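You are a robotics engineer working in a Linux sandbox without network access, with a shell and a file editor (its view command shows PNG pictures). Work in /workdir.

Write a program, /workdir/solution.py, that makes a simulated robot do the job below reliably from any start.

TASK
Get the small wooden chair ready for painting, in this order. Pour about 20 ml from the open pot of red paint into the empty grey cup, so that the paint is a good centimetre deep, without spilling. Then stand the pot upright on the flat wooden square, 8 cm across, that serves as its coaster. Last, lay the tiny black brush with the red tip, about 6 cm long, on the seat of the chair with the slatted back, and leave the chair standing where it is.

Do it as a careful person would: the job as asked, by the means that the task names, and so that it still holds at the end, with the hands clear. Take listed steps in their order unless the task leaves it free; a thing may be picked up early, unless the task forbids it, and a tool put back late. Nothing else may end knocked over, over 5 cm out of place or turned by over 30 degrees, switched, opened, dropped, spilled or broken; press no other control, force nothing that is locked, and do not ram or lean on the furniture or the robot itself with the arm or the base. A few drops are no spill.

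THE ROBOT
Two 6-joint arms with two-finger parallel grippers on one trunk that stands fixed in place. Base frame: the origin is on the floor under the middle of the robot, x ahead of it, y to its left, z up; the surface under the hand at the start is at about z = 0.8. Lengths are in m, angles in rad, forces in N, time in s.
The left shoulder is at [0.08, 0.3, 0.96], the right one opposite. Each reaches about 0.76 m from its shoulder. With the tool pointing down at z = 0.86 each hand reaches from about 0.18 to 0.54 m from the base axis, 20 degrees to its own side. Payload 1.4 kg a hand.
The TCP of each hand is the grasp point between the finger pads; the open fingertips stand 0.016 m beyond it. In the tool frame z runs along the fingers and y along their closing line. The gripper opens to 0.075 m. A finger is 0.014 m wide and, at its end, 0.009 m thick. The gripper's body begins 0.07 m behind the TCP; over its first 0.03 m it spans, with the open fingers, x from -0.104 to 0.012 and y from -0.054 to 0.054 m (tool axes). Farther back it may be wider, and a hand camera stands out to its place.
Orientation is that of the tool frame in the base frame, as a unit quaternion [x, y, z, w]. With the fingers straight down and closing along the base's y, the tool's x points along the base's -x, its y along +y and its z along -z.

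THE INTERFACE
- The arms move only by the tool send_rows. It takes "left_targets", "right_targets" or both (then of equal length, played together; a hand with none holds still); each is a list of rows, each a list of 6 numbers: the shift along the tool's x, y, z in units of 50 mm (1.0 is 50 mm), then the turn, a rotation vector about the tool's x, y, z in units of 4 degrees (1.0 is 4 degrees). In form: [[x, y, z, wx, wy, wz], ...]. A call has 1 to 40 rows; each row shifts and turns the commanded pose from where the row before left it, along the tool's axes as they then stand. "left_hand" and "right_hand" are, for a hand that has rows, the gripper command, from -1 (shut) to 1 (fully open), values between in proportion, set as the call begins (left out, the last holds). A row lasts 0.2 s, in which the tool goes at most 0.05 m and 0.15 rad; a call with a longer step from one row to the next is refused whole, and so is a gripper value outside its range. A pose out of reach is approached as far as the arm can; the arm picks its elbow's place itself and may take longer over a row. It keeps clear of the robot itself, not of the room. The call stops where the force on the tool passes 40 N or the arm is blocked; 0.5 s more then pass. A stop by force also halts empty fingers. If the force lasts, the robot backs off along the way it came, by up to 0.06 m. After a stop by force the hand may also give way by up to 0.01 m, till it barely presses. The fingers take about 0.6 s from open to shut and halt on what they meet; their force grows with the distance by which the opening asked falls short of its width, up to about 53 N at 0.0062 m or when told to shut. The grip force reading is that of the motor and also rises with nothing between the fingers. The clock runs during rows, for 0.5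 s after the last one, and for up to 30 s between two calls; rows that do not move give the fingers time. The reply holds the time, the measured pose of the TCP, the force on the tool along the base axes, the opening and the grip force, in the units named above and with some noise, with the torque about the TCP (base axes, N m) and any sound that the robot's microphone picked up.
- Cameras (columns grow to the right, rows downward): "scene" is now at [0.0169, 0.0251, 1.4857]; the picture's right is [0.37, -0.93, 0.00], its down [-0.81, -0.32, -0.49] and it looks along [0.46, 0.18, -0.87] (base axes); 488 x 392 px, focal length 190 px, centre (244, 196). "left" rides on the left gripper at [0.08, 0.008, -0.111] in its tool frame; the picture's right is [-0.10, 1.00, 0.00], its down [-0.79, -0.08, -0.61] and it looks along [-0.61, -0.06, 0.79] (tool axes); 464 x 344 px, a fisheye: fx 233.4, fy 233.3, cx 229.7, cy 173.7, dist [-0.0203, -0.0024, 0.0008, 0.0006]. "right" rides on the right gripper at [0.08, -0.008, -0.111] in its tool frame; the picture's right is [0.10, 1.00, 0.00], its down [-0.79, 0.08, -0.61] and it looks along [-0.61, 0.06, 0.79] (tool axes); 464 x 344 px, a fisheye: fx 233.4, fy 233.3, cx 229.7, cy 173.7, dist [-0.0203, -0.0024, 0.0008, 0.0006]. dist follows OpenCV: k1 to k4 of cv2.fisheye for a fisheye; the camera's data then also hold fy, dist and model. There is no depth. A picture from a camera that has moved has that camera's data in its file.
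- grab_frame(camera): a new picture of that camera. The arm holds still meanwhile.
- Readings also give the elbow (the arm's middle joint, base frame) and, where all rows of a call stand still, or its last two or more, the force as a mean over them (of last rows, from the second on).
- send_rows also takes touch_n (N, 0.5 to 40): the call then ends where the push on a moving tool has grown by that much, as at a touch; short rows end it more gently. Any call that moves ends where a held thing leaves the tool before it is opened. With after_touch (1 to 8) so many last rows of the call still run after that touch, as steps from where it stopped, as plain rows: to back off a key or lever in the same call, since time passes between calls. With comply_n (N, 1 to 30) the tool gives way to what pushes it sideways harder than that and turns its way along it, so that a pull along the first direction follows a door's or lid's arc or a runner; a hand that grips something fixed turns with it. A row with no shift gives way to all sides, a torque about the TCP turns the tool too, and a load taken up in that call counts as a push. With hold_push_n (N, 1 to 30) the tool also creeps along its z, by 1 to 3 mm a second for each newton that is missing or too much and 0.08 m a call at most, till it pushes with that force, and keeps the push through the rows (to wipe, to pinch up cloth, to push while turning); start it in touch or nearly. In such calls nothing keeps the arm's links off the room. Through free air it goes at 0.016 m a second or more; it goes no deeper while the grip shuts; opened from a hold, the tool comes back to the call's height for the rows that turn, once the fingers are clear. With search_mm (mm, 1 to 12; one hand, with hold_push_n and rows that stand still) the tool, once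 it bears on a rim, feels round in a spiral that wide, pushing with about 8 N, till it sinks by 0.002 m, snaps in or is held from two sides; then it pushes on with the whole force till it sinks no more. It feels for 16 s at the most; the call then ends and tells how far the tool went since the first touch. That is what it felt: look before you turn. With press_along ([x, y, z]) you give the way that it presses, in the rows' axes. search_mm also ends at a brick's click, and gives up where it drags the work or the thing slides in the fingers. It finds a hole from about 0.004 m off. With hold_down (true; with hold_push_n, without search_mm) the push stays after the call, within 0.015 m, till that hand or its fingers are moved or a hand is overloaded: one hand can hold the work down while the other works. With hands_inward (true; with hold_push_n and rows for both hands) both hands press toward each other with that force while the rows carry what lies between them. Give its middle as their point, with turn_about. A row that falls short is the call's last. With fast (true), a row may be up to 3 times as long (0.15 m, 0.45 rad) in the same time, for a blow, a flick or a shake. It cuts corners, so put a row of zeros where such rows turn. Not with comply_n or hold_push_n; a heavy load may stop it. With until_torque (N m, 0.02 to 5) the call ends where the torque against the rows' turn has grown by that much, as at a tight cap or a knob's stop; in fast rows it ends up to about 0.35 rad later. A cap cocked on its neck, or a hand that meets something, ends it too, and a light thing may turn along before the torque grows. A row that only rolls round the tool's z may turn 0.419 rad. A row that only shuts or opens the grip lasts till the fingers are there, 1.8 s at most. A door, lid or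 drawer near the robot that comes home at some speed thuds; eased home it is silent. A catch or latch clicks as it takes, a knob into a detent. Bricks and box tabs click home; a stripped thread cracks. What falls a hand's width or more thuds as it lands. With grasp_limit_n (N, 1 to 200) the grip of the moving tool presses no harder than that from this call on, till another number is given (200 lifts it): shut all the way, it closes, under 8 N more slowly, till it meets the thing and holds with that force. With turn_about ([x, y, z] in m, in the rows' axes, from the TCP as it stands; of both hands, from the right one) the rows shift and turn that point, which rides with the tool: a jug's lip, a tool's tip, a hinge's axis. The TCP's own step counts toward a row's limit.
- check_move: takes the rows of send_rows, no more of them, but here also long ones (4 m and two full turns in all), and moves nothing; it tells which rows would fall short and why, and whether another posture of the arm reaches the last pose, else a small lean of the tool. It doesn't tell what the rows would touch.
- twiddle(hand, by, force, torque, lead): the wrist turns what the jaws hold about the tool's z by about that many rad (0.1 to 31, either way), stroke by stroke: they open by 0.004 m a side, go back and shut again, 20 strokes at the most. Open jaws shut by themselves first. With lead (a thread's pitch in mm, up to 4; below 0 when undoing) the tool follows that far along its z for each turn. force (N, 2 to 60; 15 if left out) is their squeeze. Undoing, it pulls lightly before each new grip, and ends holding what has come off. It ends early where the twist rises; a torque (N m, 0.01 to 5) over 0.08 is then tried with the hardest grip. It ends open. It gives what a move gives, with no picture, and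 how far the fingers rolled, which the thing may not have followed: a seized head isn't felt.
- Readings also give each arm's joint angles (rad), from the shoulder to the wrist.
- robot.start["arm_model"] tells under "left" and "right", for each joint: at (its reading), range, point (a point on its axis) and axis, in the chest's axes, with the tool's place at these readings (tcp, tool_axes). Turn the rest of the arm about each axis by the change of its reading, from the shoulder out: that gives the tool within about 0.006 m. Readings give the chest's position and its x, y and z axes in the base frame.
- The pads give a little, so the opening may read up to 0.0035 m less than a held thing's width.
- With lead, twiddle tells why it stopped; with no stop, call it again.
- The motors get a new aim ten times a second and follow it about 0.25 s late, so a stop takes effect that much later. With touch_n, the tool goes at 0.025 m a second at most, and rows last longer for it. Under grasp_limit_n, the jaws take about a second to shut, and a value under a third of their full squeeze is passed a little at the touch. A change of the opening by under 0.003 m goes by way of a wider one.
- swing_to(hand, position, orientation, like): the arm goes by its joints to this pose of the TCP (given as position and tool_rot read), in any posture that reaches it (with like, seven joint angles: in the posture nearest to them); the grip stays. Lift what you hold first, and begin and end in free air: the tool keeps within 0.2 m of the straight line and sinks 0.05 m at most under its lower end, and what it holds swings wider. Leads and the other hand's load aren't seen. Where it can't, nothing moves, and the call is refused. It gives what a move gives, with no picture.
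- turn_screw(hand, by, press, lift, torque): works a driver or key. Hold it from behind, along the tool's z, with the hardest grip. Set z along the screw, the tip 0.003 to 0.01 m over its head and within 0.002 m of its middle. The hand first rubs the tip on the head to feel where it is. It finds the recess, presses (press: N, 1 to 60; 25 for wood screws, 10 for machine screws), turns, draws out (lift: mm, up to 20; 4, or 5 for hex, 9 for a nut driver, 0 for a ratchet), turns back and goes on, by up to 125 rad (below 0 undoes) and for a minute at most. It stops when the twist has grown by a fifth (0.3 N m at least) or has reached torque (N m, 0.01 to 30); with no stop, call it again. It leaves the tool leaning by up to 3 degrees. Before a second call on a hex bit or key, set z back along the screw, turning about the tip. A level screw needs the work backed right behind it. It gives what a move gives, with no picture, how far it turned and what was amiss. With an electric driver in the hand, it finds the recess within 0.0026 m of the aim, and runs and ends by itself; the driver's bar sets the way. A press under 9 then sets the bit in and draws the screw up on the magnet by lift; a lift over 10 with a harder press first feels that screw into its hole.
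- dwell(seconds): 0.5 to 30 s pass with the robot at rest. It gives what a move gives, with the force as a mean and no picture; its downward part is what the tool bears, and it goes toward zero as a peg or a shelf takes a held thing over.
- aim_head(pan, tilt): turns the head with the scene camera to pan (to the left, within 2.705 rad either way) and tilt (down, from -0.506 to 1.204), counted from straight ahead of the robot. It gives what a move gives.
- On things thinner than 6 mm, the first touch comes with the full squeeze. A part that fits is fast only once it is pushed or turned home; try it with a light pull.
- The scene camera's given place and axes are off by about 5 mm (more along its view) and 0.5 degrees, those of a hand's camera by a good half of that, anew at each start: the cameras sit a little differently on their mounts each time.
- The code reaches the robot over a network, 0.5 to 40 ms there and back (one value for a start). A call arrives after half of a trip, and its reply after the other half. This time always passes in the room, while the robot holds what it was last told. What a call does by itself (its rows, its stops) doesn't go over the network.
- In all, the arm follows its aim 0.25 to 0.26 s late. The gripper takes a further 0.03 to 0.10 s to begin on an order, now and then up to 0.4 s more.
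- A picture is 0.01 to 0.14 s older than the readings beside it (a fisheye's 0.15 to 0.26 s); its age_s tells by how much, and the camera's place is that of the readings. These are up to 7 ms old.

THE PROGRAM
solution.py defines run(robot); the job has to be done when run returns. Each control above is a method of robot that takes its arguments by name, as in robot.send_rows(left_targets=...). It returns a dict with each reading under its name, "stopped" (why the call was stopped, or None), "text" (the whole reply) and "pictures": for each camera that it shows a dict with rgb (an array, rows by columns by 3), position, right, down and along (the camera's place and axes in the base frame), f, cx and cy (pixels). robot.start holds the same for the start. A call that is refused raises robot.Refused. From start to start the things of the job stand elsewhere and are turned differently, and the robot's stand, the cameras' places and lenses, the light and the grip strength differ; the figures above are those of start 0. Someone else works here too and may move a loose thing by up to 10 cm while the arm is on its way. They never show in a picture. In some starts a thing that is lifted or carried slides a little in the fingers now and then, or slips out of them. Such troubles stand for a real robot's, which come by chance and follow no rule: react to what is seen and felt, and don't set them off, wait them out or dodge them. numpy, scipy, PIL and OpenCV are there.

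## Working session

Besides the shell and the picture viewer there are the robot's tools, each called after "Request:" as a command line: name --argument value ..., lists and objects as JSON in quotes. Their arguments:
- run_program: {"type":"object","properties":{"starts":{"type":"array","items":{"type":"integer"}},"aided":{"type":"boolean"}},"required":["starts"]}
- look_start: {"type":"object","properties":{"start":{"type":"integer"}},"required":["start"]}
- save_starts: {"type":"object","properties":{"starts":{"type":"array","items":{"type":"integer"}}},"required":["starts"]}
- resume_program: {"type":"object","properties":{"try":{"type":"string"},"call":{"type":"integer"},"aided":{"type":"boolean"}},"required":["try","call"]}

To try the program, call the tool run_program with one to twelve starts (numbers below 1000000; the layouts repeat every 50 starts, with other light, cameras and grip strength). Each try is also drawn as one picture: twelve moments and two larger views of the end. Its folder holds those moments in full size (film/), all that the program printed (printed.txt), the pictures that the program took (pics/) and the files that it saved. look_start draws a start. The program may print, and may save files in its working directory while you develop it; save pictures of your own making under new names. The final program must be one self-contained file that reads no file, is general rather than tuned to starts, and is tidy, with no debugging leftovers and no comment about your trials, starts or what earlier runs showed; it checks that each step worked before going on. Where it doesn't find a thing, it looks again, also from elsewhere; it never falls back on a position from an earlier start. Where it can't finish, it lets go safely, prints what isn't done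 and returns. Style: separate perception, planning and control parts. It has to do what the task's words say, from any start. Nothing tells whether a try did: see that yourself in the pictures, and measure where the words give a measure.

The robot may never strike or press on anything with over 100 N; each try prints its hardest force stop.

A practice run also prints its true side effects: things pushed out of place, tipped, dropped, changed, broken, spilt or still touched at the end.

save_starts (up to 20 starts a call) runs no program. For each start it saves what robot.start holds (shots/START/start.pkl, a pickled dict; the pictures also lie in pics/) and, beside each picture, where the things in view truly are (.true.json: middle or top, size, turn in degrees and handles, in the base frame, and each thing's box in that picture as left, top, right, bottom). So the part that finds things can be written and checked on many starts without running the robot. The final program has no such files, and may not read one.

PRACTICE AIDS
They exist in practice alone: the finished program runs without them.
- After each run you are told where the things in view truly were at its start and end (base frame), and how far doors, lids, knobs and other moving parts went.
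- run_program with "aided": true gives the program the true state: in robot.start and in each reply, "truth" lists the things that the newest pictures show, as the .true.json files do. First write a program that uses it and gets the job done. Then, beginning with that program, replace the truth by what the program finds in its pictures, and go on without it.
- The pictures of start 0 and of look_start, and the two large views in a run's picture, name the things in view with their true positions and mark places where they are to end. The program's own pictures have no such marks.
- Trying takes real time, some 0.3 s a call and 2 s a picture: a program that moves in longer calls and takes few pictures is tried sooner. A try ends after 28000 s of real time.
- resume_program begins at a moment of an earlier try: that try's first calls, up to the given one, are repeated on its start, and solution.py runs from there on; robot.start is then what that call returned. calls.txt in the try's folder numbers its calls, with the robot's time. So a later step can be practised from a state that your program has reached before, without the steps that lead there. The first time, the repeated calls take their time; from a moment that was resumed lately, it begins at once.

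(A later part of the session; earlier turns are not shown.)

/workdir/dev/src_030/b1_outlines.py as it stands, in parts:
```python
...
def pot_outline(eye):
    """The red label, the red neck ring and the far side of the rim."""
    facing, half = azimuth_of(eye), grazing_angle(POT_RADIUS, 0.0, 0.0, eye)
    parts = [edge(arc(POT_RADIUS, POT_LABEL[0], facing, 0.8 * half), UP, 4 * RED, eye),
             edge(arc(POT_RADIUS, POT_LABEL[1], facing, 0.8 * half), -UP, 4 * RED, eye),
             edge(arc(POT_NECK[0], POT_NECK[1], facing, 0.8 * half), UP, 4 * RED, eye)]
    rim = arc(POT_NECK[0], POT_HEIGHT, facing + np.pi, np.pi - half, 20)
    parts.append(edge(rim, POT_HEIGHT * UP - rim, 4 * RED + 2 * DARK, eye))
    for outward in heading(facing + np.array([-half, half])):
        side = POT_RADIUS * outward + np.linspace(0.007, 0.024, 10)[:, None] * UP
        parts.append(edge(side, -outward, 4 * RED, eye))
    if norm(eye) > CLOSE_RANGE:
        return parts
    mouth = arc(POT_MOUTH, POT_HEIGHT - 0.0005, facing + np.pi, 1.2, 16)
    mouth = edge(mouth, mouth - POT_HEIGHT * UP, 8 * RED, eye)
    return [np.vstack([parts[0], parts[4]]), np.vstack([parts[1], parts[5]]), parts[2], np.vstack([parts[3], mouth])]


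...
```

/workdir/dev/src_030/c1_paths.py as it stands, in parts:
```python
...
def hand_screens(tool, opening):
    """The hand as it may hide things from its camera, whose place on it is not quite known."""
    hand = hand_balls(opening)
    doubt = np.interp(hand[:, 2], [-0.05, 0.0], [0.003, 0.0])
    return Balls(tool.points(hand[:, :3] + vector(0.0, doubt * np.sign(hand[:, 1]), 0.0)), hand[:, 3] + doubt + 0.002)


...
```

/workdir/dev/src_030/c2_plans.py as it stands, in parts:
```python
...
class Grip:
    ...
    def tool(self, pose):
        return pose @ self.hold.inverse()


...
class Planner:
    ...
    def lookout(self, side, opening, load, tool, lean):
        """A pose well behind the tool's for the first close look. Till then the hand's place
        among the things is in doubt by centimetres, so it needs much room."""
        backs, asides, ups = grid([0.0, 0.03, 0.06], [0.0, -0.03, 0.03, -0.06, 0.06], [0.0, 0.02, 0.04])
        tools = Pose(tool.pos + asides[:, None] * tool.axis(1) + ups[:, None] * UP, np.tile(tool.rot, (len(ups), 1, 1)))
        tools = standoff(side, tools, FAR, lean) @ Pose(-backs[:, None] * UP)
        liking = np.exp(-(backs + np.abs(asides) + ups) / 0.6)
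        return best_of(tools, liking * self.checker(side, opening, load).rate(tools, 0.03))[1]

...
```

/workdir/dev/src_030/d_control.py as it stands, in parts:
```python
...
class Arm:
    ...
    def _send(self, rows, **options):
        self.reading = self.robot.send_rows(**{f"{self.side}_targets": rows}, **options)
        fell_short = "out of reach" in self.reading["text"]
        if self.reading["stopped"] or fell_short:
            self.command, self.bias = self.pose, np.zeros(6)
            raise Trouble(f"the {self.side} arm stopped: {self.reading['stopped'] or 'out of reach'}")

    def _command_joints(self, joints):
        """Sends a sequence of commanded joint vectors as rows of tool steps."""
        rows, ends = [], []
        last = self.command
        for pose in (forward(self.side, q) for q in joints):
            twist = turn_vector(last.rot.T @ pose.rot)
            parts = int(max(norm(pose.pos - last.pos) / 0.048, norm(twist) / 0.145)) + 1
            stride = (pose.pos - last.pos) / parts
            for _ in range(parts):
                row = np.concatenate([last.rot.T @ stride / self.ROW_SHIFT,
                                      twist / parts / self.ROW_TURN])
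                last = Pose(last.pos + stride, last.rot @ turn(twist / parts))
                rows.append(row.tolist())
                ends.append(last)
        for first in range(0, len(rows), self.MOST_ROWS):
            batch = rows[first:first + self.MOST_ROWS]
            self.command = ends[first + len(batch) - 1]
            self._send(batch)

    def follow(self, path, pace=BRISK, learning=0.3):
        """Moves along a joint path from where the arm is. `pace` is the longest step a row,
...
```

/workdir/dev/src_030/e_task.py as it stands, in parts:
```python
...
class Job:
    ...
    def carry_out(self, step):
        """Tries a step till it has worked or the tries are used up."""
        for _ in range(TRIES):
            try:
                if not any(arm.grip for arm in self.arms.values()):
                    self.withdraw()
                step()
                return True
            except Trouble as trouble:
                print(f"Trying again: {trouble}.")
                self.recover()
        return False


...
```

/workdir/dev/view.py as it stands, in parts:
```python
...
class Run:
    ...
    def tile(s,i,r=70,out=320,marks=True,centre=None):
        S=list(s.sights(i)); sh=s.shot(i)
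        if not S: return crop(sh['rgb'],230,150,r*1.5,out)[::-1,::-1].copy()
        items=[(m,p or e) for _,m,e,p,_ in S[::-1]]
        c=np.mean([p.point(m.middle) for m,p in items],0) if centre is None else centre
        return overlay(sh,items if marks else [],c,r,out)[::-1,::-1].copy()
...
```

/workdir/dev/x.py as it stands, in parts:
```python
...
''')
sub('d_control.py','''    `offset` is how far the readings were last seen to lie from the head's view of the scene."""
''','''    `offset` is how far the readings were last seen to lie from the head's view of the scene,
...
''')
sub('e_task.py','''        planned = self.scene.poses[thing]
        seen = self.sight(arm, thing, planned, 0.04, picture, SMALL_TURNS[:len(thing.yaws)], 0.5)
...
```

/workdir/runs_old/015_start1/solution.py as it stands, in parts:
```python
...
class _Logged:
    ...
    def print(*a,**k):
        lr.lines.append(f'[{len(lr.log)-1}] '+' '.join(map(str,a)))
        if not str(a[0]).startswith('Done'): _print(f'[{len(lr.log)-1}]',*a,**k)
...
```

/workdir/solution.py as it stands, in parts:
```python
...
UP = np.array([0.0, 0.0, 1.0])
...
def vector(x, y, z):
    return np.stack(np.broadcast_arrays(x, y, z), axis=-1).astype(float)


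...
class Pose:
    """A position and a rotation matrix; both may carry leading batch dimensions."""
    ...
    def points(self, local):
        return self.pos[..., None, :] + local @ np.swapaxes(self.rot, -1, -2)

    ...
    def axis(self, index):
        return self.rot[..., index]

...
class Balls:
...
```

```bash
cd /workdir && python - <<'E'
from dev.ed import sub
sub('d_control.py','''            self.command = ends[first + len(batch) - 1]
            self._send(batch)
''','''            self._send(batch)
            self.command = ends[first + len(batch) - 1]
''')
sub('e_task.py','''            except Trouble as trouble:
                print(f"Trying again: {trouble}.")
''','''            except (Trouble, self.robot.Refused, ValueError) as trouble:
                print(f"Trying again: {trouble}.")
''')
sub('b1_outlines.py','''    return [np.vstack([parts[0], parts[4]]), np.vstack([parts[1], parts[5]]), parts[2], np.vstack([parts[3], mouth])]
''','''    label_foot, label_top, neck, rim, *sides = parts
    return [np.vstack([label_foot, sides[0]]), np.vstack([label_top, sides[1]]), neck, np.vstack([rim, mouth])]
''')
sub('c2_plans.py','''        tools = Pose(tool.pos + asides[:, None] * tool.axis(1) + ups[:, None] * UP, np.tile(tool.rot, (len(ups), 1, 1)))
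''','''        places = tool.pos + asides[:, None] * tool.axis(1) + ups[:, None] * UP
        tools = Pose(places, np.tile(tool.rot, (len(places), 1, 1)))
''')
sub('c1_paths.py','''    return Balls(tool.points(hand[:, :3] + vector(0.0, doubt * np.sign(hand[:, 1]), 0.0)), hand[:, 3] + doubt + 0.002)
''','''    centres = hand[:, :3] + vector(0.0, doubt * np.sign(hand[:, 1]), 0.0)
    return Balls(tool.points(centres), hand[:, 3] + doubt + 0.002)
''')
E
cat > dev/unused.py <<'E'
import ast,re,collections
src=open('/workdir/solution.py').read(); t=ast.parse(src)
loads=collections.Counter()
for n in ast.walk(t):
    if isinstance(n,ast.Name) and isinstance(n.ctx,ast.Load): loads[n.id]+=1
    if isinstance(n,ast.Attribute) and isinstance(n.ctx,ast.Load): loads[n.attr]+=1
for n in ast.walk(t):
    if isinstance(n,(ast.FunctionDef,ast.ClassDef)) and not loads[n.name] and not n.name.startswith('__'): print('unused def',n.name)
    if isinstance(n,(ast.Import,ast.ImportFrom)):
        for a in n.names:
            if not loads[(a.asname or a.name).split('.')[0]]: print('unused import',a.name)
    if isinstance(n,ast.Attribute) and isinstance(n.ctx,ast.Store) and not loads[n.attr]: print('unused attr',n.attr)
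for n in t.body:
    if isinstance(n,ast.Assign):
        for m in ast.walk(n):
            if isinstance(m,ast.Name) and isinstance(m.ctx,ast.Store) and not loads[m.id]: print('unused const',m.id)
for f in ast.walk(t):
    if isinstance(f,ast.FunctionDef):
        L={m.id for m in ast.walk(f) if isinstance(m,ast.Name) and isinstance(m.ctx,ast.Load)}
        for m in ast.walk(f):
            if isinstance(m,ast.Name) and isinstance(m.ctx,ast.Store) and m.id not in L and m.id!='_': print('unused local',f.name,m.id)
        for a in f.args.args:
            if a.arg not in L and a.arg!='self': print('unused arg',f.name,a.arg)
E
dev/build.sh final; python dev/unused.py; awk 'length>115{print FNR": "length": "$0}' solution.py
```

```text
2030 solution.py
unused def run
903: 116:                 if sighting and sighting.visible > 0.9 and coloured_right(view, thing, sighting, self.tests[thing]):
1758: 117:                 return arm.follow(path, np.clip(0.003 + 0.55 * room, GENTLE, pace or (CARRY if arm.grip else BRISK)))
1800: 116:             arm.usual_offset = (arm.usual_offset + seen.point(landmark.middle) - planned.point(landmark.middle)) / 2
```

Request:
run_program --starts '[38,39,40,41,42,43]'

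```text
start 38: the program ran to its end; ended at 373 s after 157 calls; force stops 0; side effects: none; picture: runs/031_start38/film.png
truly, at the start (base frame, m): pot of red paint middle [0.476, -0.143, 0.823], turned -112.0 degrees; paint mixing cup middle [0.481, 0.064, 0.823], turned -16.0 degrees; seat blank middle [0.664, -0.077, 0.804], turned -134.0 degrees; stubby brush middle [0.331, 0.008, 0.802], turned -145.0 degrees; small wooden chair middle [0.426, 0.165, 0.885], turned 92.0 degrees; rinsing glass middle [0.615, 0.305, 0.846], turned 180.0 degrees; lid of the green paint middle [0.62, 0.195, 0.845], turned 180.0 degrees; pot of green paint middle [0.62, 0.195, 0.823], turned 180.0 degrees; model table middle [0.66, 0.425, 0.85], turned 172.0 degrees; lid of the blue paint middle [0.7, 0.195, 0.845], turned 180.0 degrees; pot of blue paint middle [0.7, 0.195, 0.823], turned 180.0 degrees; lid of the red paint middle [0.65, 0.1, 0.806], turned -180.0 degrees; red art brush middle [0.775, 0.265, 0.805], turned 3.0 degrees; blue art brush middle [0.78, 0.305, 0.805], turned -3.0 degrees; beeswax block middle [0.625, 0.64, 0.811], turned -85.0 degrees; model stool middle [0.83, 0.39, 0.837], turned -168.0 degrees
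truly, at the end (base frame, m): pot of red paint middle [0.66, -0.076, 0.832], turned 36.0 degrees; paint mixing cup middle [0.481, 0.064, 0.823], turned -16.0 degrees; seat blank middle [0.664, -0.075, 0.804], turned -135.0 degrees; stubby brush middle [0.408, 0.166, 0.873], turned 65.0 degrees; small wooden chair middle [0.426, 0.165, 0.885], turned 93.0 degrees
truly, parts that move: teach arm hand turns from 0 (shut) to 110 (open) degrees: 0 at the start, 0 to 0 on the way, 0 at the end; teach arm fore link turns from 0 (shut) to 100 (open) degrees: 0 at the start, 0 to 0 on the way, 0 at the end; teach arm upper link turns from 0 (shut) to 60 (open) degrees: -0 at the start, -0 to -0 on the way, -0 at the end; teach arm swivel turns from 0 (shut) to -45 (open) degrees: -0 at the start, -0 to -0 on the way, -0 at the end
Done: pouring the paint.
Done: standing the pot on its coaster.
Done: laying the brush on the chair.

start 39: the program ran to its end; ended at 421 s after 190 calls; force stops 0; side effects: none; picture: runs/031_start39/film.png
truly, at the start (base frame, m): pot of red paint middle [0.62, -0.204, 0.823], turned 179.0 degrees; paint mixing cup middle [0.496, -0.053, 0.823], turned -63.0 degrees; seat blank middle [0.674, -0.359, 0.804], turned -157.0 degrees; stubby brush middle [0.657, -0.045, 0.802], turned -155.0 degrees; small wooden chair middle [0.486, 0.232, 0.885], turned -139.0 degrees
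truly, at the end (base frame, m): pot of red paint middle [0.673, -0.357, 0.832], turned -57.0 degrees; paint mixing cup middle [0.496, -0.053, 0.823], turned -63.0 degrees; seat blank middle [0.674, -0.359, 0.804], turned -158.0 degrees; stubby brush middle [0.501, 0.219, 0.873], turned -174.0 degrees; small wooden chair middle [0.488, 0.233, 0.885], turned -139.0 degrees
truly, parts that move: teach arm hand turns from 0 (shut) to 110 (open) degrees: 0 at the start, 0 to 0 on the way, 0 at the end; teach arm fore link turns from 0 (shut) to 100 (open) degrees: 0 at the start, 0 to 0 on the way, 0 at the end; teach arm upper link turns from 0 (shut) to 60 (open) degrees: -0 at the start, -0 to -0 on the way, -0 at the end
Done: pouring the paint.
Done: standing the pot on its coaster.
Trying again: the right arm cannot reach the brush like this.
Done: laying the brush on the chair.

start 40: the program ran to its end; ended at 448 s after 197 calls; force stops 0; side effects: none; picture: runs/031_start40/film.png
truly, at the start (base frame, m): pot of red paint middle [0.5, -0.026, 0.823], turned -137.0 degrees; paint mixing cup middle [0.54, 0.235, 0.823], turned 178.0 degrees; seat blank middle [0.58, -0.18, 0.804], turned -2.0 degrees; stubby brush middle [0.451, 0.122, 0.802], turned -130.0 degrees; small wooden chair middle [0.595, 0.341, 0.885], turned -167.0 degrees; lid of the green paint middle [0.72, 0.295, 0.845], turned 180.0 degrees; pot of green paint middle [0.72, 0.295, 0.823], turned 180.0 degrees; rinsing glass middle [0.715, 0.405, 0.846], turned 180.0 degrees; lid of the red paint middle [0.75, 0.2, 0.806], turned -180.0 degrees; lid of the blue paint middle [0.8, 0.295, 0.845], turned 180.0 degrees; pot of blue paint middle [0.8, 0.295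, 0.823], turned 180.0 degrees; model table middle [0.76, 0.525, 0.85], turned 172.0 degrees
truly, at the end (base frame, m): pot of red paint middle [0.583, -0.178, 0.832], turned 154.0 degrees; paint mixing cup middle [0.54, 0.235, 0.823], turned 178.0 degrees; seat blank middle [0.58, -0.18, 0.804], turned -2.0 degrees; stubby brush middle [0.594, 0.317, 0.873], turned -149.0 degrees; small wooden chair middle [0.595, 0.341, 0.885], turned -167.0 degrees
Done: pouring the paint.
Done: standing the pot on its coaster.
Done: laying the brush on the chair.

start 41: the program ran to its end; ended at 434 s after 185 calls; force stops 0; side effects: none; picture: runs/031_start41/film.png
truly, at the start (base frame, m): pot of red paint middle [0.453, -0.044, 0.823], turned 134.0 degrees; paint mixing cup middle [0.617, 0.097, 0.823], turned 7.0 degrees; seat blank middle [0.561, -0.173, 0.804], turned -12.0 degrees; stubby brush middle [0.513, 0.113, 0.802], turned -13.0 degrees; small wooden chair middle [0.572, 0.369, 0.885], turned -10.0 degrees; rinsing glass middle [0.715, 0.355, 0.846], turned 180.0 degrees; lid of the green paint middle [0.72, 0.245, 0.845], turned 180.0 degrees; pot of green paint middle [0.72, 0.245, 0.823], turned 180.0 degrees; lid of the red paint middle [0.75, 0.15, 0.806], turned -180.0 degrees; model table middle [0.76, 0.475, 0.85], turned 172.0 degrees; lid of the blue paint middle [0.8, 0.245, 0.845], turned 180.0 degrees; pot of blue paint middle [0.8, 0.245, 0.823], turned 180.0 degrees
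truly, at the end (base frame, m): pot of red paint middle [0.567, -0.172, 0.832], turned -121.0 degrees; paint mixing cup middle [0.617, 0.097, 0.823], turned 7.0 degrees; seat blank middle [0.561, -0.173, 0.804], turned -12.0 degrees; stubby brush middle [0.577, 0.387, 0.873], turned -40.0 degrees; small wooden chair middle [0.572, 0.369, 0.885], turned -10.0 degrees
truly, parts that move: teach arm upper link turns from 0 (shut) to 60 (open) degrees: -0 at the start, -0 to -0 on the way, -0 at the end; teach arm fore link turns from 0 (shut) to 100 (open) degrees: 0 at the start, 0 to 0 on the way, 0 at the end; teach arm hand turns from 0 (shut) to 110 (open) degrees: 0 at the start, 0 to 0 on the way, 0 at the end
Done: pouring the paint.
Done: standing the pot on its coaster.
Done: laying the brush on the chair.

start 42: the program ran to its end; ended at 337 s after 135 calls; force stops 0; side effects: none; picture: runs/031_start42/film.png
truly, at the start (base frame, m): pot of red paint middle [0.451, -0.18, 0.823], turned 164.0 degrees; paint mixing cup middle [0.543, -0.04, 0.823], turned 151.0 degrees; seat blank middle [0.551, -0.248, 0.804], turned -29.0 degrees; stubby brush middle [0.42, 0.087, 0.802], turned 16.0 degrees; small wooden chair middle [0.488, 0.22, 0.885], turned -73.0 degrees; rinsing glass middle [0.665, 0.305, 0.846], turned 180.0 degrees; lid of the green paint middle [0.67, 0.195, 0.845], turned 180.0 degrees; pot of green paint middle [0.67, 0.195, 0.823], turned 180.0 degrees; model table middle [0.71, 0.425, 0.85], turned 172.0 degrees; lid of the red paint middle [0.7, 0.1, 0.806], turned -180.0 degrees
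truly, at the end (base frame, m): pot of red paint middle [0.552, -0.252, 0.832], turned -148.0 degrees; paint mixing cup middle [0.543, -0.04, 0.823], turned 151.0 degrees; seat blank middle [0.551, -0.248, 0.804], turned -29.0 degrees; stubby brush middle [0.509, 0.227, 0.873], turned -77.0 degrees; small wooden chair middle [0.488, 0.22, 0.885], turned -73.0 degrees
truly, parts that move: teach arm fore link turns from 0 (shut) to 100 (open) degrees: 0 at the start, 0 to 0 on the way, 0 at the end; teach arm hand turns from 0 (shut) to 110 (open) degrees: 0 at the start, 0 to 0 on the way, 0 at the end; teach arm upper link turns from 0 (shut) to 60 (open) degrees: -0 at the start, -0 to -0 on the way, -0 at the end
Trying again: the right arm stopped: stopped in row 8 (right hand): the held thing left the tool; the commanded pose is now the measured one.
Done: pouring the paint.
Done: standing the pot on its coaster.
Done: laying the brush on the chair.

start 43: the program ran to its end; ended at 531 s after 209 calls; force stops 0; side effects: none; picture: runs/031_start43/film.png
truly, at the start (base frame, m): pot of red paint middle [0.516, 0.065, 0.823], turned 61.0 degrees; paint mixing cup middle [0.43, -0.021, 0.823], turned 16.0 degrees; seat blank middle [0.602, -0.25, 0.804], turned 123.0 degrees; stubby brush middle [0.442, 0.25, 0.802], turned -82.0 degrees; small wooden chair middle [0.55, 0.175, 0.885], turned -49.0 degrees; rinsing glass middle [0.665, 0.355, 0.846], turned 180.0 degrees; lid of the green paint middle [0.67, 0.245, 0.845], turned 180.0 degrees; pot of green paint middle [0.67, 0.245, 0.823], turned 180.0 degrees; lid of the red paint middle [0.7, 0.15, 0.806], turned -180.0 degrees; lid of the blue paint middle [0.75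, 0.245, 0.845], turned 180.0 degrees; model table middle [0.71, 0.475, 0.85], turned 172.0 degrees; pot of blue paint middle [0.75, 0.245, 0.823], turned 180.0 degrees; red art brush middle [0.825, 0.315, 0.805], turned 3.0 degrees
truly, at the end (base frame, m): pot of red paint middle [0.601, -0.249, 0.832], turned -157.0 degrees; paint mixing cup middle [0.43, -0.021, 0.823], turned 16.0 degrees; seat blank middle [0.602, -0.25, 0.804], turned 123.0 degrees; stubby brush middle [0.569, 0.187, 0.873], turned -79.0 degrees; small wooden chair middle [0.549, 0.174, 0.885], turned -48.0 degrees
truly, parts that move: teach arm hand turns from 0 (shut) to 110 (open) degrees: 0 at the start, 0 to 0 on the way, 0 at the end; teach arm fore link turns from 0 (shut) to 100 (open) degrees: 0 at the start, 0 to 0 on the way, 0 at the end; teach arm upper link turns from 0 (shut) to 60 (open) degrees: -0 at the start, -0 to -0 on the way, -0 at the end; turntable plate turns from 0 (shut) to 90 (open) degrees: 0 at the start, 0 to 0 on the way, 0 at the end
Done: pouring the paint.
Done: standing the pot on its coaster.
Done: laying the brush on the chair.
```

Request:
run_program --starts '[44,45,46,47,48,49]'

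```text
start 44: the program ran to its end; ended at 460 s after 190 calls; force stops 0; side effects: none; picture: runs/032_start44/film.png
truly, at the start (base frame, m): pot of red paint middle [0.593, -0.108, 0.823], turned -15.0 degrees; paint mixing cup middle [0.524, 0.024, 0.823], turned -34.0 degrees; seat blank middle [0.575, -0.204, 0.804], turned -51.0 degrees; stubby brush middle [0.435, -0.038, 0.802], turned -66.0 degrees; small wooden chair middle [0.473, 0.302, 0.885], turned -23.0 degrees; rinsing glass middle [0.665, 0.305, 0.846], turned 180.0 degrees; lid of the green paint middle [0.67, 0.195, 0.845], turned 180.0 degrees; pot of green paint middle [0.67, 0.195, 0.823], turned 180.0 degrees; model table middle [0.71, 0.425, 0.85], turned 172.0 degrees; lid of the red paint middle [0.7, 0.1, 0.806], turned -180.0 degrees
truly, at the end (base frame, m): pot of red paint middle [0.573, -0.2, 0.832], turned -76.0 degrees; paint mixing cup middle [0.524, 0.024, 0.823], turned -34.0 degrees; seat blank middle [0.575, -0.204, 0.804], turned -52.0 degrees; stubby brush middle [0.474, 0.324, 0.873], turned -41.0 degrees; small wooden chair middle [0.473, 0.303, 0.885], turned -23.0 degrees
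truly, parts that move: teach arm fore link turns from 0 (shut) to 100 (open) degrees: 0 at the start, 0 to 0 on the way, 0 at the end; teach arm hand turns from 0 (shut) to 110 (open) degrees: 0 at the start, 0 to 0 on the way, 0 at the end; teach arm upper link turns from 0 (shut) to 60 (open) degrees: -0 at the start, -0 to -0 on the way, -0 at the end; teach arm swivel turns from 0 (shut) to -45 (open) degrees: -0 at the start, -0 to -0 on the way, -0 at the end
Done: pouring the paint.
Done: standing the pot on its coaster.
Done: laying the brush on the chair.

start 45: the program ran to its end; ended at 1801 s after 491 calls; force stops 0; side effects: none; picture: runs/032_start45/film.png
truly, at the start (base frame, m): pot of red paint middle [0.623, 0.045, 0.823], turned -10.0 degrees; paint mixing cup middle [0.459, 0.004, 0.823], turned -175.0 degrees; seat blank middle [0.551, -0.182, 0.804], turned 31.0 degrees; stubby brush middle [0.576, 0.25, 0.802], turned 84.0 degrees; small wooden chair middle [0.565, 0.407, 0.885], turned -75.0 degrees; rinsing glass middle [0.715, 0.355, 0.846], turned 180.0 degrees; lid of the green paint middle [0.72, 0.245, 0.845], turned 180.0 degrees; pot of green paint middle [0.72, 0.245, 0.823], turned 180.0 degrees; lid of the red paint middle [0.75, 0.15, 0.806], turned -180.0 degrees; model table middle [0.76, 0.475, 0.85], turned 172.0 degrees; lid of the blue paint middle [0.8, 0.245, 0.845], turned 180.0 degrees; pot of blue paint middle [0.8, 0.245, 0.823], turned 180.0 degrees
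truly, at the end (base frame, m): pot of red paint middle [0.556, -0.182, 0.832], turned -119.0 degrees; paint mixing cup middle [0.459, 0.004, 0.823], turned -175.0 degrees; seat blank middle [0.551, -0.182, 0.804], turned 31.0 degrees; stubby brush middle [0.514, 0.097, 0.802], turned 33.0 degrees; small wooden chair middle [0.565, 0.407, 0.885], turned -75.0 degrees
truly, parts that move: teach arm hand turns from 0 (shut) to 110 (open) degrees: 0 at the start, 0 to 0 on the way, 0 at the end; teach arm fore link turns from 0 (shut) to 100 (open) degrees: 0 at the start, 0 to 0 on the way, 0 at the end; teach arm upper link turns from 0 (shut) to 60 (open) degrees: -0 at the start, -0 to -0 on the way, -0 at the end
Done: pouring the paint.
Trying again: the pot slid in the fingers and has been put back.
Done: standing the pot on its coaster.
Trying again: the brush is not in the hand.
Trying again: the left arm cannot reach the chair like this.
Trying again: there is no way to bring the brush to the chair.
Trying again: the chair is not where it was expected.
Trying again: there is no way to bring the brush to the chair.
Trying again: the left arm cannot reach the chair like this.
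Trying again: there is no way to bring the brush to the chair.
Trying again: the chair is not where it was expected.
Not done: laying the brush on the chair.

start 46: the program ran to its end; ended at 346 s after 118 calls; force stops 0; side effects: none; picture: runs/032_start46/film.png
truly, at the start (base frame, m): pot of red paint middle [0.49, -0.144, 0.823], turned 117.0 degrees; paint mixing cup middle [0.587, -0.031, 0.823], turned 144.0 degrees; seat blank middle [0.547, -0.246, 0.804], turned -21.0 degrees; stubby brush middle [0.424, -0.042, 0.802], turned 1.0 degrees; small wooden chair middle [0.409, 0.238, 0.885], turned -77.0 degrees; rinsing glass middle [0.665, 0.255, 0.846], turned 180.0 degrees; model table middle [0.71, 0.375, 0.85], turned 172.0 degrees; lid of the green paint middle [0.67, 0.145, 0.845], turned 180.0 degrees; pot of green paint middle [0.67, 0.145, 0.823], turned 180.0 degrees; lid of the blue paint middle [0.75, 0.145, 0.845], turned 180.0 degrees; pot of blue paint middle [0.75, 0.145, 0.823], turned 180.0 degrees; lid of the red paint middle [0.7, 0.05, 0.806], turned -180.0 degrees; beeswax block middle [0.675, 0.59, 0.811], turned -85.0 degrees; blue art brush middle [0.83, 0.255, 0.805], turned -3.0 degrees; red art brush middle [0.825, 0.215, 0.805], turned 3.0 degrees; model stool middle [0.88, 0.34, 0.837], turned -168.0 degrees
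truly, at the end (base frame, m): pot of red paint middle [0.545, -0.248, 0.832], turned -135.0 degrees; paint mixing cup middle [0.587, -0.031, 0.823], turned 144.0 degrees; seat blank middle [0.547, -0.246, 0.804], turned -21.0 degrees; stubby brush middle [0.43, 0.247, 0.873], turned -82.0 degrees; small wooden chair middle [0.409, 0.238, 0.885], turned -77.0 degrees
truly, parts that move: teach arm fore link turns from 0 (shut) to 100 (open) degrees: 0 at the start, 0 to 0 on the way, 0 at the end; teach arm upper link turns from 0 (shut) to 60 (open) degrees: -0 at the start, -0 to -0 on the way, -0 at the end; teach arm hand turns from 0 (shut) to 110 (open) degrees: 0 at the start, 0 to 0 on the way, 0 at the end
Done: pouring the paint.
Done: standing the pot on its coaster.
Done: laying the brush on the chair.

start 47: the program ran to its end; ended at 388 s after 151 calls; force stops 0; side effects: none; picture: runs/032_start47/film.png
truly, at the start (base frame, m): pot of red paint middle [0.424, -0.104, 0.823], turned -21.0 degrees; paint mixing cup middle [0.518, 0.037, 0.823], turned 161.0 degrees; seat blank middle [0.607, -0.196, 0.804], turned 6.0 degrees; stubby brush middle [0.418, 0.089, 0.802], turned 161.0 degrees; small wooden chair middle [0.455, 0.318, 0.885], turned 51.0 degrees; rinsing glass middle [0.665, 0.355, 0.846], turned 180.0 degrees; lid of the green paint middle [0.67, 0.245, 0.845], turned 180.0 degrees; pot of green paint middle [0.67, 0.245, 0.823], turned 180.0 degrees; lid of the red paint middle [0.7, 0.15, 0.806], turned -180.0 degrees; model table middle [0.71, 0.475, 0.85], turned 172.0 degrees; lid of the blue paint middle [0.75, 0.245, 0.845], turned 180.0 degrees
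truly, at the end (base frame, m): pot of red paint middle [0.614, -0.195, 0.832], turned -67.0 degrees; paint mixing cup middle [0.518, 0.037, 0.823], turned 161.0 degrees; seat blank middle [0.607, -0.196, 0.804], turned 5.0 degrees; stubby brush middle [0.443, 0.326, 0.873], turned -101.0 degrees; small wooden chair middle [0.455, 0.318, 0.885], turned 51.0 degrees
truly, parts that move: teach arm fore link turns from 0 (shut) to 100 (open) degrees: 0 at the start, 0 to 0 on the way, 0 at the end; teach arm upper link turns from 0 (shut) to 60 (open) degrees: -0 at the start, -0 to -0 on the way, -0 at the end; teach arm hand turns from 0 (shut) to 110 (open) degrees: 0 at the start, 0 to 0 on the way, 0 at the end
Done: pouring the paint.
Done: standing the pot on its coaster.
Done: laying the brush on the chair.

start 48: the program ran to its end; ended at 393 s after 155 calls; force stops 0; side effects: none; picture: runs/032_start48/film.png
truly, at the start (base frame, m): pot of red paint middle [0.365, -0.079, 0.823], turned 30.0 degrees; paint mixing cup middle [0.45, 0.177, 0.823], turned -89.0 degrees; seat blank middle [0.571, -0.063, 0.804], turned -171.0 degrees; stubby brush middle [0.403, 0.29, 0.802], turned 60.0 degrees; small wooden chair middle [0.454, 0.389, 0.885], turned -57.0 degrees; lid of the green paint middle [0.62, 0.295, 0.845], turned 180.0 degrees; pot of green paint middle [0.62, 0.295, 0.823], turned 180.0 degrees; rinsing glass middle [0.615, 0.405, 0.846], turned 180.0 degrees; lid of the red paint middle [0.65, 0.2, 0.806], turned -180.0 degrees; lid of the blue paint middle [0.7, 0.295, 0.845], turned 180.0 degrees; pot of blue paint middle [0.7, 0.295, 0.823], turned 180.0 degrees; model table middle [0.66, 0.525, 0.85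], turned 172.0 degrees
truly, at the end (base frame, m): pot of red paint middle [0.575, -0.062, 0.832], turned -60.0 degrees; paint mixing cup middle [0.45, 0.177, 0.823], turned -89.0 degrees; seat blank middle [0.571, -0.063, 0.804], turned -171.0 degrees; stubby brush middle [0.473, 0.395, 0.873], turned -64.0 degrees; small wooden chair middle [0.452, 0.388, 0.885], turned -57.0 degrees
truly, parts that move: teach arm hand turns from 0 (shut) to 110 (open) degrees: 0 at the start, 0 to 0 on the way, 0 at the end; teach arm fore link turns from 0 (shut) to 100 (open) degrees: 0 at the start, 0 to 0 on the way, 0 at the end; teach arm upper link turns from 0 (shut) to 60 (open) degrees: -0 at the start, -0 to -0 on the way, -0 at the end; teach arm swivel turns from 0 (shut) to -45 (open) degrees: -0 at the start, -0 to -0 on the way, -0 at the end
Done: pouring the paint.
Done: standing the pot on its coaster.
Done: laying the brush on the chair.

start 49: the program ran to its end; ended at 426 s after 152 calls; force stops 0; side effects: none; picture: runs/032_start49/film.png
truly, at the start (base frame, m): pot of red paint middle [0.466, -0.121, 0.823], turned 96.0 degrees; paint mixing cup middle [0.461, 0.158, 0.823], turned 53.0 degrees; seat blank middle [0.663, 0.017, 0.804], turned -156.0 degrees; stubby brush middle [0.448, 0.071, 0.802], turned 170.0 degrees; small wooden chair middle [0.551, 0.271, 0.885], turned 119.0 degrees; lid of the green paint middle [0.67, 0.295, 0.845], turned 180.0 degrees; pot of green paint middle [0.67, 0.295, 0.823], turned 180.0 degrees; rinsing glass middle [0.665, 0.405, 0.846], turned 180.0 degrees; lid of the red paint middle [0.7, 0.2, 0.806], turned -180.0 degrees; lid of the blue paint middle [0.75, 0.295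, 0.845], turned 180.0 degrees; pot of blue paint middle [0.75, 0.295, 0.823], turned 180.0 degrees; model table middle [0.71, 0.525, 0.85], turned 172.0 degrees
truly, at the end (base frame, m): pot of red paint middle [0.681, 0.011, 0.832], turned -128.0 degrees; paint mixing cup middle [0.461, 0.158, 0.823], turned 53.0 degrees; seat blank middle [0.668, 0.015, 0.804], turned -156.0 degrees; stubby brush middle [0.533, 0.261, 0.873], turned 91.0 degrees; small wooden chair middle [0.551, 0.27, 0.885], turned 119.0 degrees
truly, parts that move: teach arm fore link turns from 0 (shut) to 100 (open) degrees: 0 at the start, 0 to 0 on the way, 0 at the end; teach arm hand turns from 0 (shut) to 110 (open) degrees: 0 at the start, 0 to 0 on the way, 0 at the end; teach arm upper link turns from 0 (shut) to 60 (open) degrees: -0 at the start, -0 to -0 on the way, -0 at the end; teach arm swivel turns from 0 (shut) to -45 (open) degrees: -0 at the start, -0 to -0 on the way, -0 at the end
Done: pouring the paint.
Done: standing the pot on its coaster.
Done: laying the brush on the chair.
```

View /workdir/runs/032_start45/film.png

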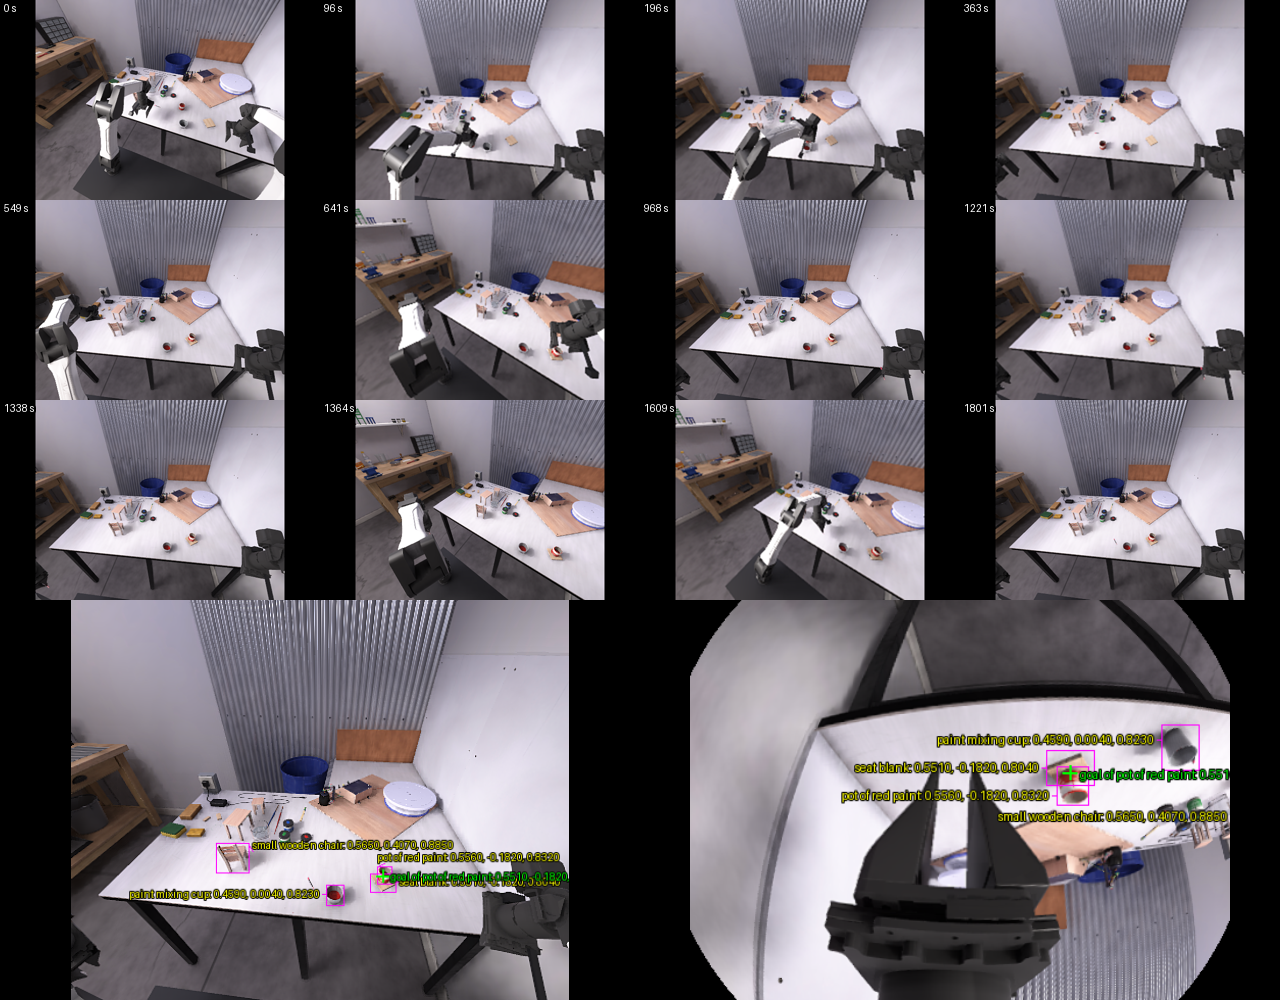

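```bash
cd /workdir && ls runs/032_start45 && ls runs/032_start45/pics | wc -l && cut -c1-110 runs/032_start45/calls.txt | sed -n '1,3p;150,330p' | awk '{print}' | grep -n "" | cut -d: -f2- | awk 'NR<4 || /grab|aim|hand|grasp/' | head -120; ls dev; cat dev/logwrap.py
```

```text
calls.txt
film
film.png
pics
printed.txt
solution.py
232
1 2.6 s send_rows
2 7.3 s send_rows
3 9.9 s send_rows
152 372.9 s grab_frame
154 377.8 s grab_frame
156 380.8 s grab_frame
161 389.1 s grab_frame
163 397.9 s grab_frame
165 402.0 s grab_frame
167 405.0 s grab_frame
178 421.8 s grab_frame
182 430.0 s grab_frame
185 445.3 s grab_frame
187 450.2 s grab_frame
189 452.9 s grab_frame
205 493.1 s grab_frame
208 505.0 s grab_frame
210 510.9 s grab_frame
212 513.8 s grab_frame
225 543.1 s grab_frame
227 549.3 s grab_frame
231 565.3 s grab_frame
232 570.6 s grab_frame
233 577.2 s aim_head
234 577.2 s grab_frame
235 584.2 s aim_head
236 584.2 s grab_frame
237 592.1 s aim_head
238 592.1 s grab_frame
240 602.7 s grab_frame
244 641.3 s grab_frame
248 680.6 s grab_frame
252 718.7 s grab_frame
256 750.5 s grab_frame
260 789.0 s grab_frame
264 813.3 s grab_frame
285 870.1 s grab_frame
289 881.1 s aim_head
290 881.1 s grab_frame
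293 898.3 s grab_frame
295 902.2 s grab_frame
297 905.1 s grab_frame
310 931.2 s grab_frame
312 957.8 s grab_frame
315 967.8 s grab_frame
316 974.6 s aim_head
317 974.6 s grab_frame
318 983.9 s aim_head
319 983.9 s grab_frame
320 992.5 s aim_head
321 992.5 s grab_frame
323 1003.8 s grab_frame
327 1025.3 s grab_frame
P.pkl
a1.py
al.py
al2.py
base.py
brushcases.pkl
build.sh
c1.py
c2.py
c3.py
c4.py
c5.py
c5b.py
cal.py
cal2.py
collect.py
colours.pkl
cupfit.pkl
data.pkl
data.py
e1.py
e2.py
e3.py
ed.py
f1.py
fakemove.py
fit_brush.pkl
fit_chair.pkl
fit_coaster.pkl
fit_cup.pkl
fit_pot.pkl
full.py
g1.py
g2.pkl
g2.py
g3.pkl
g3.py
h1.pkl
h1.py
h2.py
heads.pkl
heads.py
j1.py
k1.py
k2.py
k3.py
k4.py
k5.py
lead.py
lib.py
logwrap.py
m1.py
m2.py
m3.py
m4.py
m5.py
moves.pkl
p1.py
p2.py
p3.py
plot.py
pv.py
q1.py
r1.py
r2.py
r3.py
r4.py
s1.py
s2.py
s3.py
src_030
sum.py
t1.py
tools.py
unused.py
v1.py
view.py
x.py
x2.py
y.py


# ---- development only: logging wrapper ----
import pickle as _pickle, time as _time
_NAMES={'pot':'pot of red paint','cup':'paint mixing cup','coaster':'seat blank','brush':'stubby brush','chair':'small wooden chair'}
class _Logged:
    def __init__(s, robot):
        s._r=robot; s.start=robot.start; s.Refused=robot.Refused; s.log=[('start',None,robot.start)]; s.notes=[]; s.lines=[]
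    def __getattr__(s, name):
        f=getattr(s._r,name)
        def call(**k):
            r=f(**k); s.log.append((name,k,r)); return r
        return call
def _plain(x):
    if isinstance(x,Pose): return ('pose',x.pos,x.rot)
    if isinstance(x,Thing): return x.name
    if isinstance(x,Sighting): return ('sighting',_plain(x.pose),x.score,x.visible)
    if isinstance(x,Arm): return ('arm',x.side,_plain(x.pose),x.opening,x.grip and _plain(x.grip))
    if isinstance(x,Grip): return ('grip',x.side,x.thing.name,_plain(x.hold))
    if isinstance(x,dict): return {_plain(k):_plain(v) for k,v in x.items()}
    return x
def note(kind,*a):
    i=len(LOG.log)-1; LOG.notes.append((i,kind,[_plain(x) for x in a]))
    if kind=='moved': return
    f=lambda v,d=1: np.array2string(np.round(np.asarray(v,float),d),separator=',',suppress_small=True).replace(' ','')
    if kind in('sight','hold'):
        t,e,s,arm=a
        txt=f'{t.name} '+('NONE' if s is None else f'{s.score:.2f} vis {s.visible:.2f} d{f((s.pose.point(t.middle)-e.point(t.middle))*1000)} r{f(np.degrees(turn_vector(s.pose.rot@e.rot.T)))}')+f' w{arm.opening*1000:.1f}'
    elif kind=='fetch':
        g,st=a; t=g.hold.inverse(); txt=f"{g.thing.name} {g.side} pitch {np.degrees(np.pi-t.tilt):.0f} lean {np.degrees(np.arcsin(t.rot[2,1])):.0f} stop {None if st is None else f(st.pos,2)}"
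    elif kind=='scene': txt=' '.join(f'{t.name}{f([*p.pos[:2]*1000,np.degrees(p.yaw)],0)}' for t,p in a[0].items())
    else: txt=' '.join(x if isinstance(x,str) else 'None' if x is None else f(x,4 if np.abs(x).max()<.1 else 1) for x in a)
    LOG.lines.append(f'[{i}] {kind} {txt}')
_run=run
_print=print
def run(robot):
    global print
    lr=_Logged(robot); globals()['LOG']=lr
    def print(*a,**k):
        lr.lines.append(f'[{len(lr.log)-1}] '+' '.join(map(str,a)))
        if not str(a[0]).startswith('Done'): _print(f'[{len(lr.log)-1}]',*a,**k)
    t0=_time.process_time()
    try: _run(lr)
    finally:
        _pickle.dump(lr.log,open('log.pkl','wb')); _pickle.dump(lr.notes,open('notes.pkl','wb')); open('notes.txt','w').write('\n'.join(lr.lines)+f'\ncpu {_time.process_time()-t0:.0f}\n')
```

```bash
cd /workdir && ls runs/032_start45/pics | grep png | tr '\n' ' '; cat dev/full.py; cat dev/view.py | head -40
```

```text
000_left.png 000_right.png 000_scene.png 008_scene.png 011_left.png 019_left.png 021_left.png 024_left.png 030_left.png 054_left.png 060_scene.png 064_left.png 066_left.png 069_left.png 075_left.png 077_left.png 080_left.png 082_left.png 084_left.png 087_left.png 089_left.png 091_left.png 095_left.png 098_left.png 100_left.png 102_left.png 105_left.png 107_left.png 109_left.png 113_left.png 116_left.png 120_scene.png 121_scene.png 142_left.png 146_scene.png 149_right.png 151_right.png 154_right.png 160_right.png 173_right.png 179_scene.png 180_scene.png 183_right.png 185_right.png 187_right.png 193_right.png 195_right.png 197_right.png 199_right.png 211_right.png 216_scene.png 219_left.png 221_left.png 224_left.png 241_scene.png 244_left.png 246_left.png 248_left.png 262_left.png 265_scene.png 269_scene.png 270_scene.png 272_scene.png 274_scene.png 276_scene.png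 278_right.png 283_right.png 288_right.png 293_right.png 297_right.png 302_right.png 306_right.png 328_left.png 333_scene.png 336_right.png 338_right.png 340_right.png 354_right.png 356_scene.png 359_scene.png 361_scene.png 363_scene.png 365_scene.png 367_left.png 371_left.png 376_left.png 380_left.png 385_left.png 389_left.png 394_scene.png 410_right.png 414_scene.png 417_left.png 419_left.png 421_left.png 433_left.png 435_scene.png 438_scene.png 439_scene.png 441_scene.png 443_scene.png 445_scene.png 447_right.png 451_right.png 456_right.png 460_right.png 464_right.png 469_right.png 473_right.png 494_left.png 499_scene.png 502_right.png 504_right.png 506_right.png 519_right.png 538_right.png from dev.view import *
tiles=[];lab=[]
for spec in sys.argv[1:]:
    name,idx=spec.split(':'); R=Run(name)
    for i in map(int,idx.split(',')):
        sh=R.shot(abs(i)); im=sh['rgb'].copy(); P=Picture(sh)
        for j,m,e,p,a in (R.sights(i) if i>0 else []):
            s,_,_=visible_outline(P,m,p or e)
            for u in P.project((p or e).points(s[::2,:3])): cv2.circle(im,(int(round(u[0])),int(round(u[1]))),0,(0,255,0) if p else (255,255,0),-1)
        if im.shape[0]==344: im=im[::-1,::-1][70:,80:-80]
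        tiles.append(cv2.resize(im,(320,288),interpolation=cv2.INTER_LINEAR)); lab.append(f'{name[-2:]} {i}')
sheet(tiles,4,'pics/a.png',labels=lab)
from dev.lib import *
def unplain(x):
    if isinstance(x,tuple) and x[0]=='pose': return Pose(x[1],x[2])
    return x
class Run:
    def __init__(s,name):
        s.name=name; s.L=logpics(name); s.N=pickle.load(open(f'runs/{name}/notes.pkl','rb'))
    def shot(s,i): return pic(s.L,i)
    def sights(s,i=None,thing=None,kinds=('sight','hold')):
        for j,k,a in s.N:
            if k in kinds and (i is None or j==i) and (thing is None or a[0]==thing):
                yield j,MODELS[a[0]],unplain(a[1]),(a[2] and unplain(a[2][1])),a
    def truth(s,i,name):
        for n,k,r in s.L[i::-1]:
            for t in r.get('truth',[]):
                if t['name']==NAMES[name]: return t
    def tile(s,i,r=70,out=320,marks=True,centre=None):
        S=list(s.sights(i)); sh=s.shot(i)
        if not S: return crop(sh['rgb'],230,150,r*1.5,out)[::-1,::-1].copy()
        items=[(m,p or e) for _,m,e,p,_ in S[::-1]]
        c=np.mean([p.point(m.middle) for m,p in items],0) if centre is None else centre
        return overlay(sh,items if marks else [],c,r,out)[::-1,::-1].copy()
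if __name__=='__main__':
    R=Run(sys.argv[1]); idx=[int(x) for x in sys.argv[2].split(',')]; r=int(sys.argv[3]) if len(sys.argv)>3 else 70
    sheet([R.tile(abs(i),r,marks=i>0) for i in idx],4,'pics/a.png',labels=idx)
```

```bash
cd /workdir && python - <<'E'
import cv2,numpy as np
n=['221_left','224_left','246_left','248_left','262_left','265_scene','269_scene','278_right','328_left','354_right','356_scene','410_right']
T=[]
for k in n:
    im=cv2.imread(f'runs/032_start45/pics/{k}.png')
    if 'scene' not in k: im=im[::-1,::-1]
    im=cv2.resize(im,(400,300)).copy(); cv2.putText(im,k,(4,16),0,0.5,(0,255,255),1); T.append(im)
cv2.imwrite('pics/a.png',np.vstack([np.hstack(T[i:i+4]) for i in (0,4,8)]))
E
```

```text
(no output)
```

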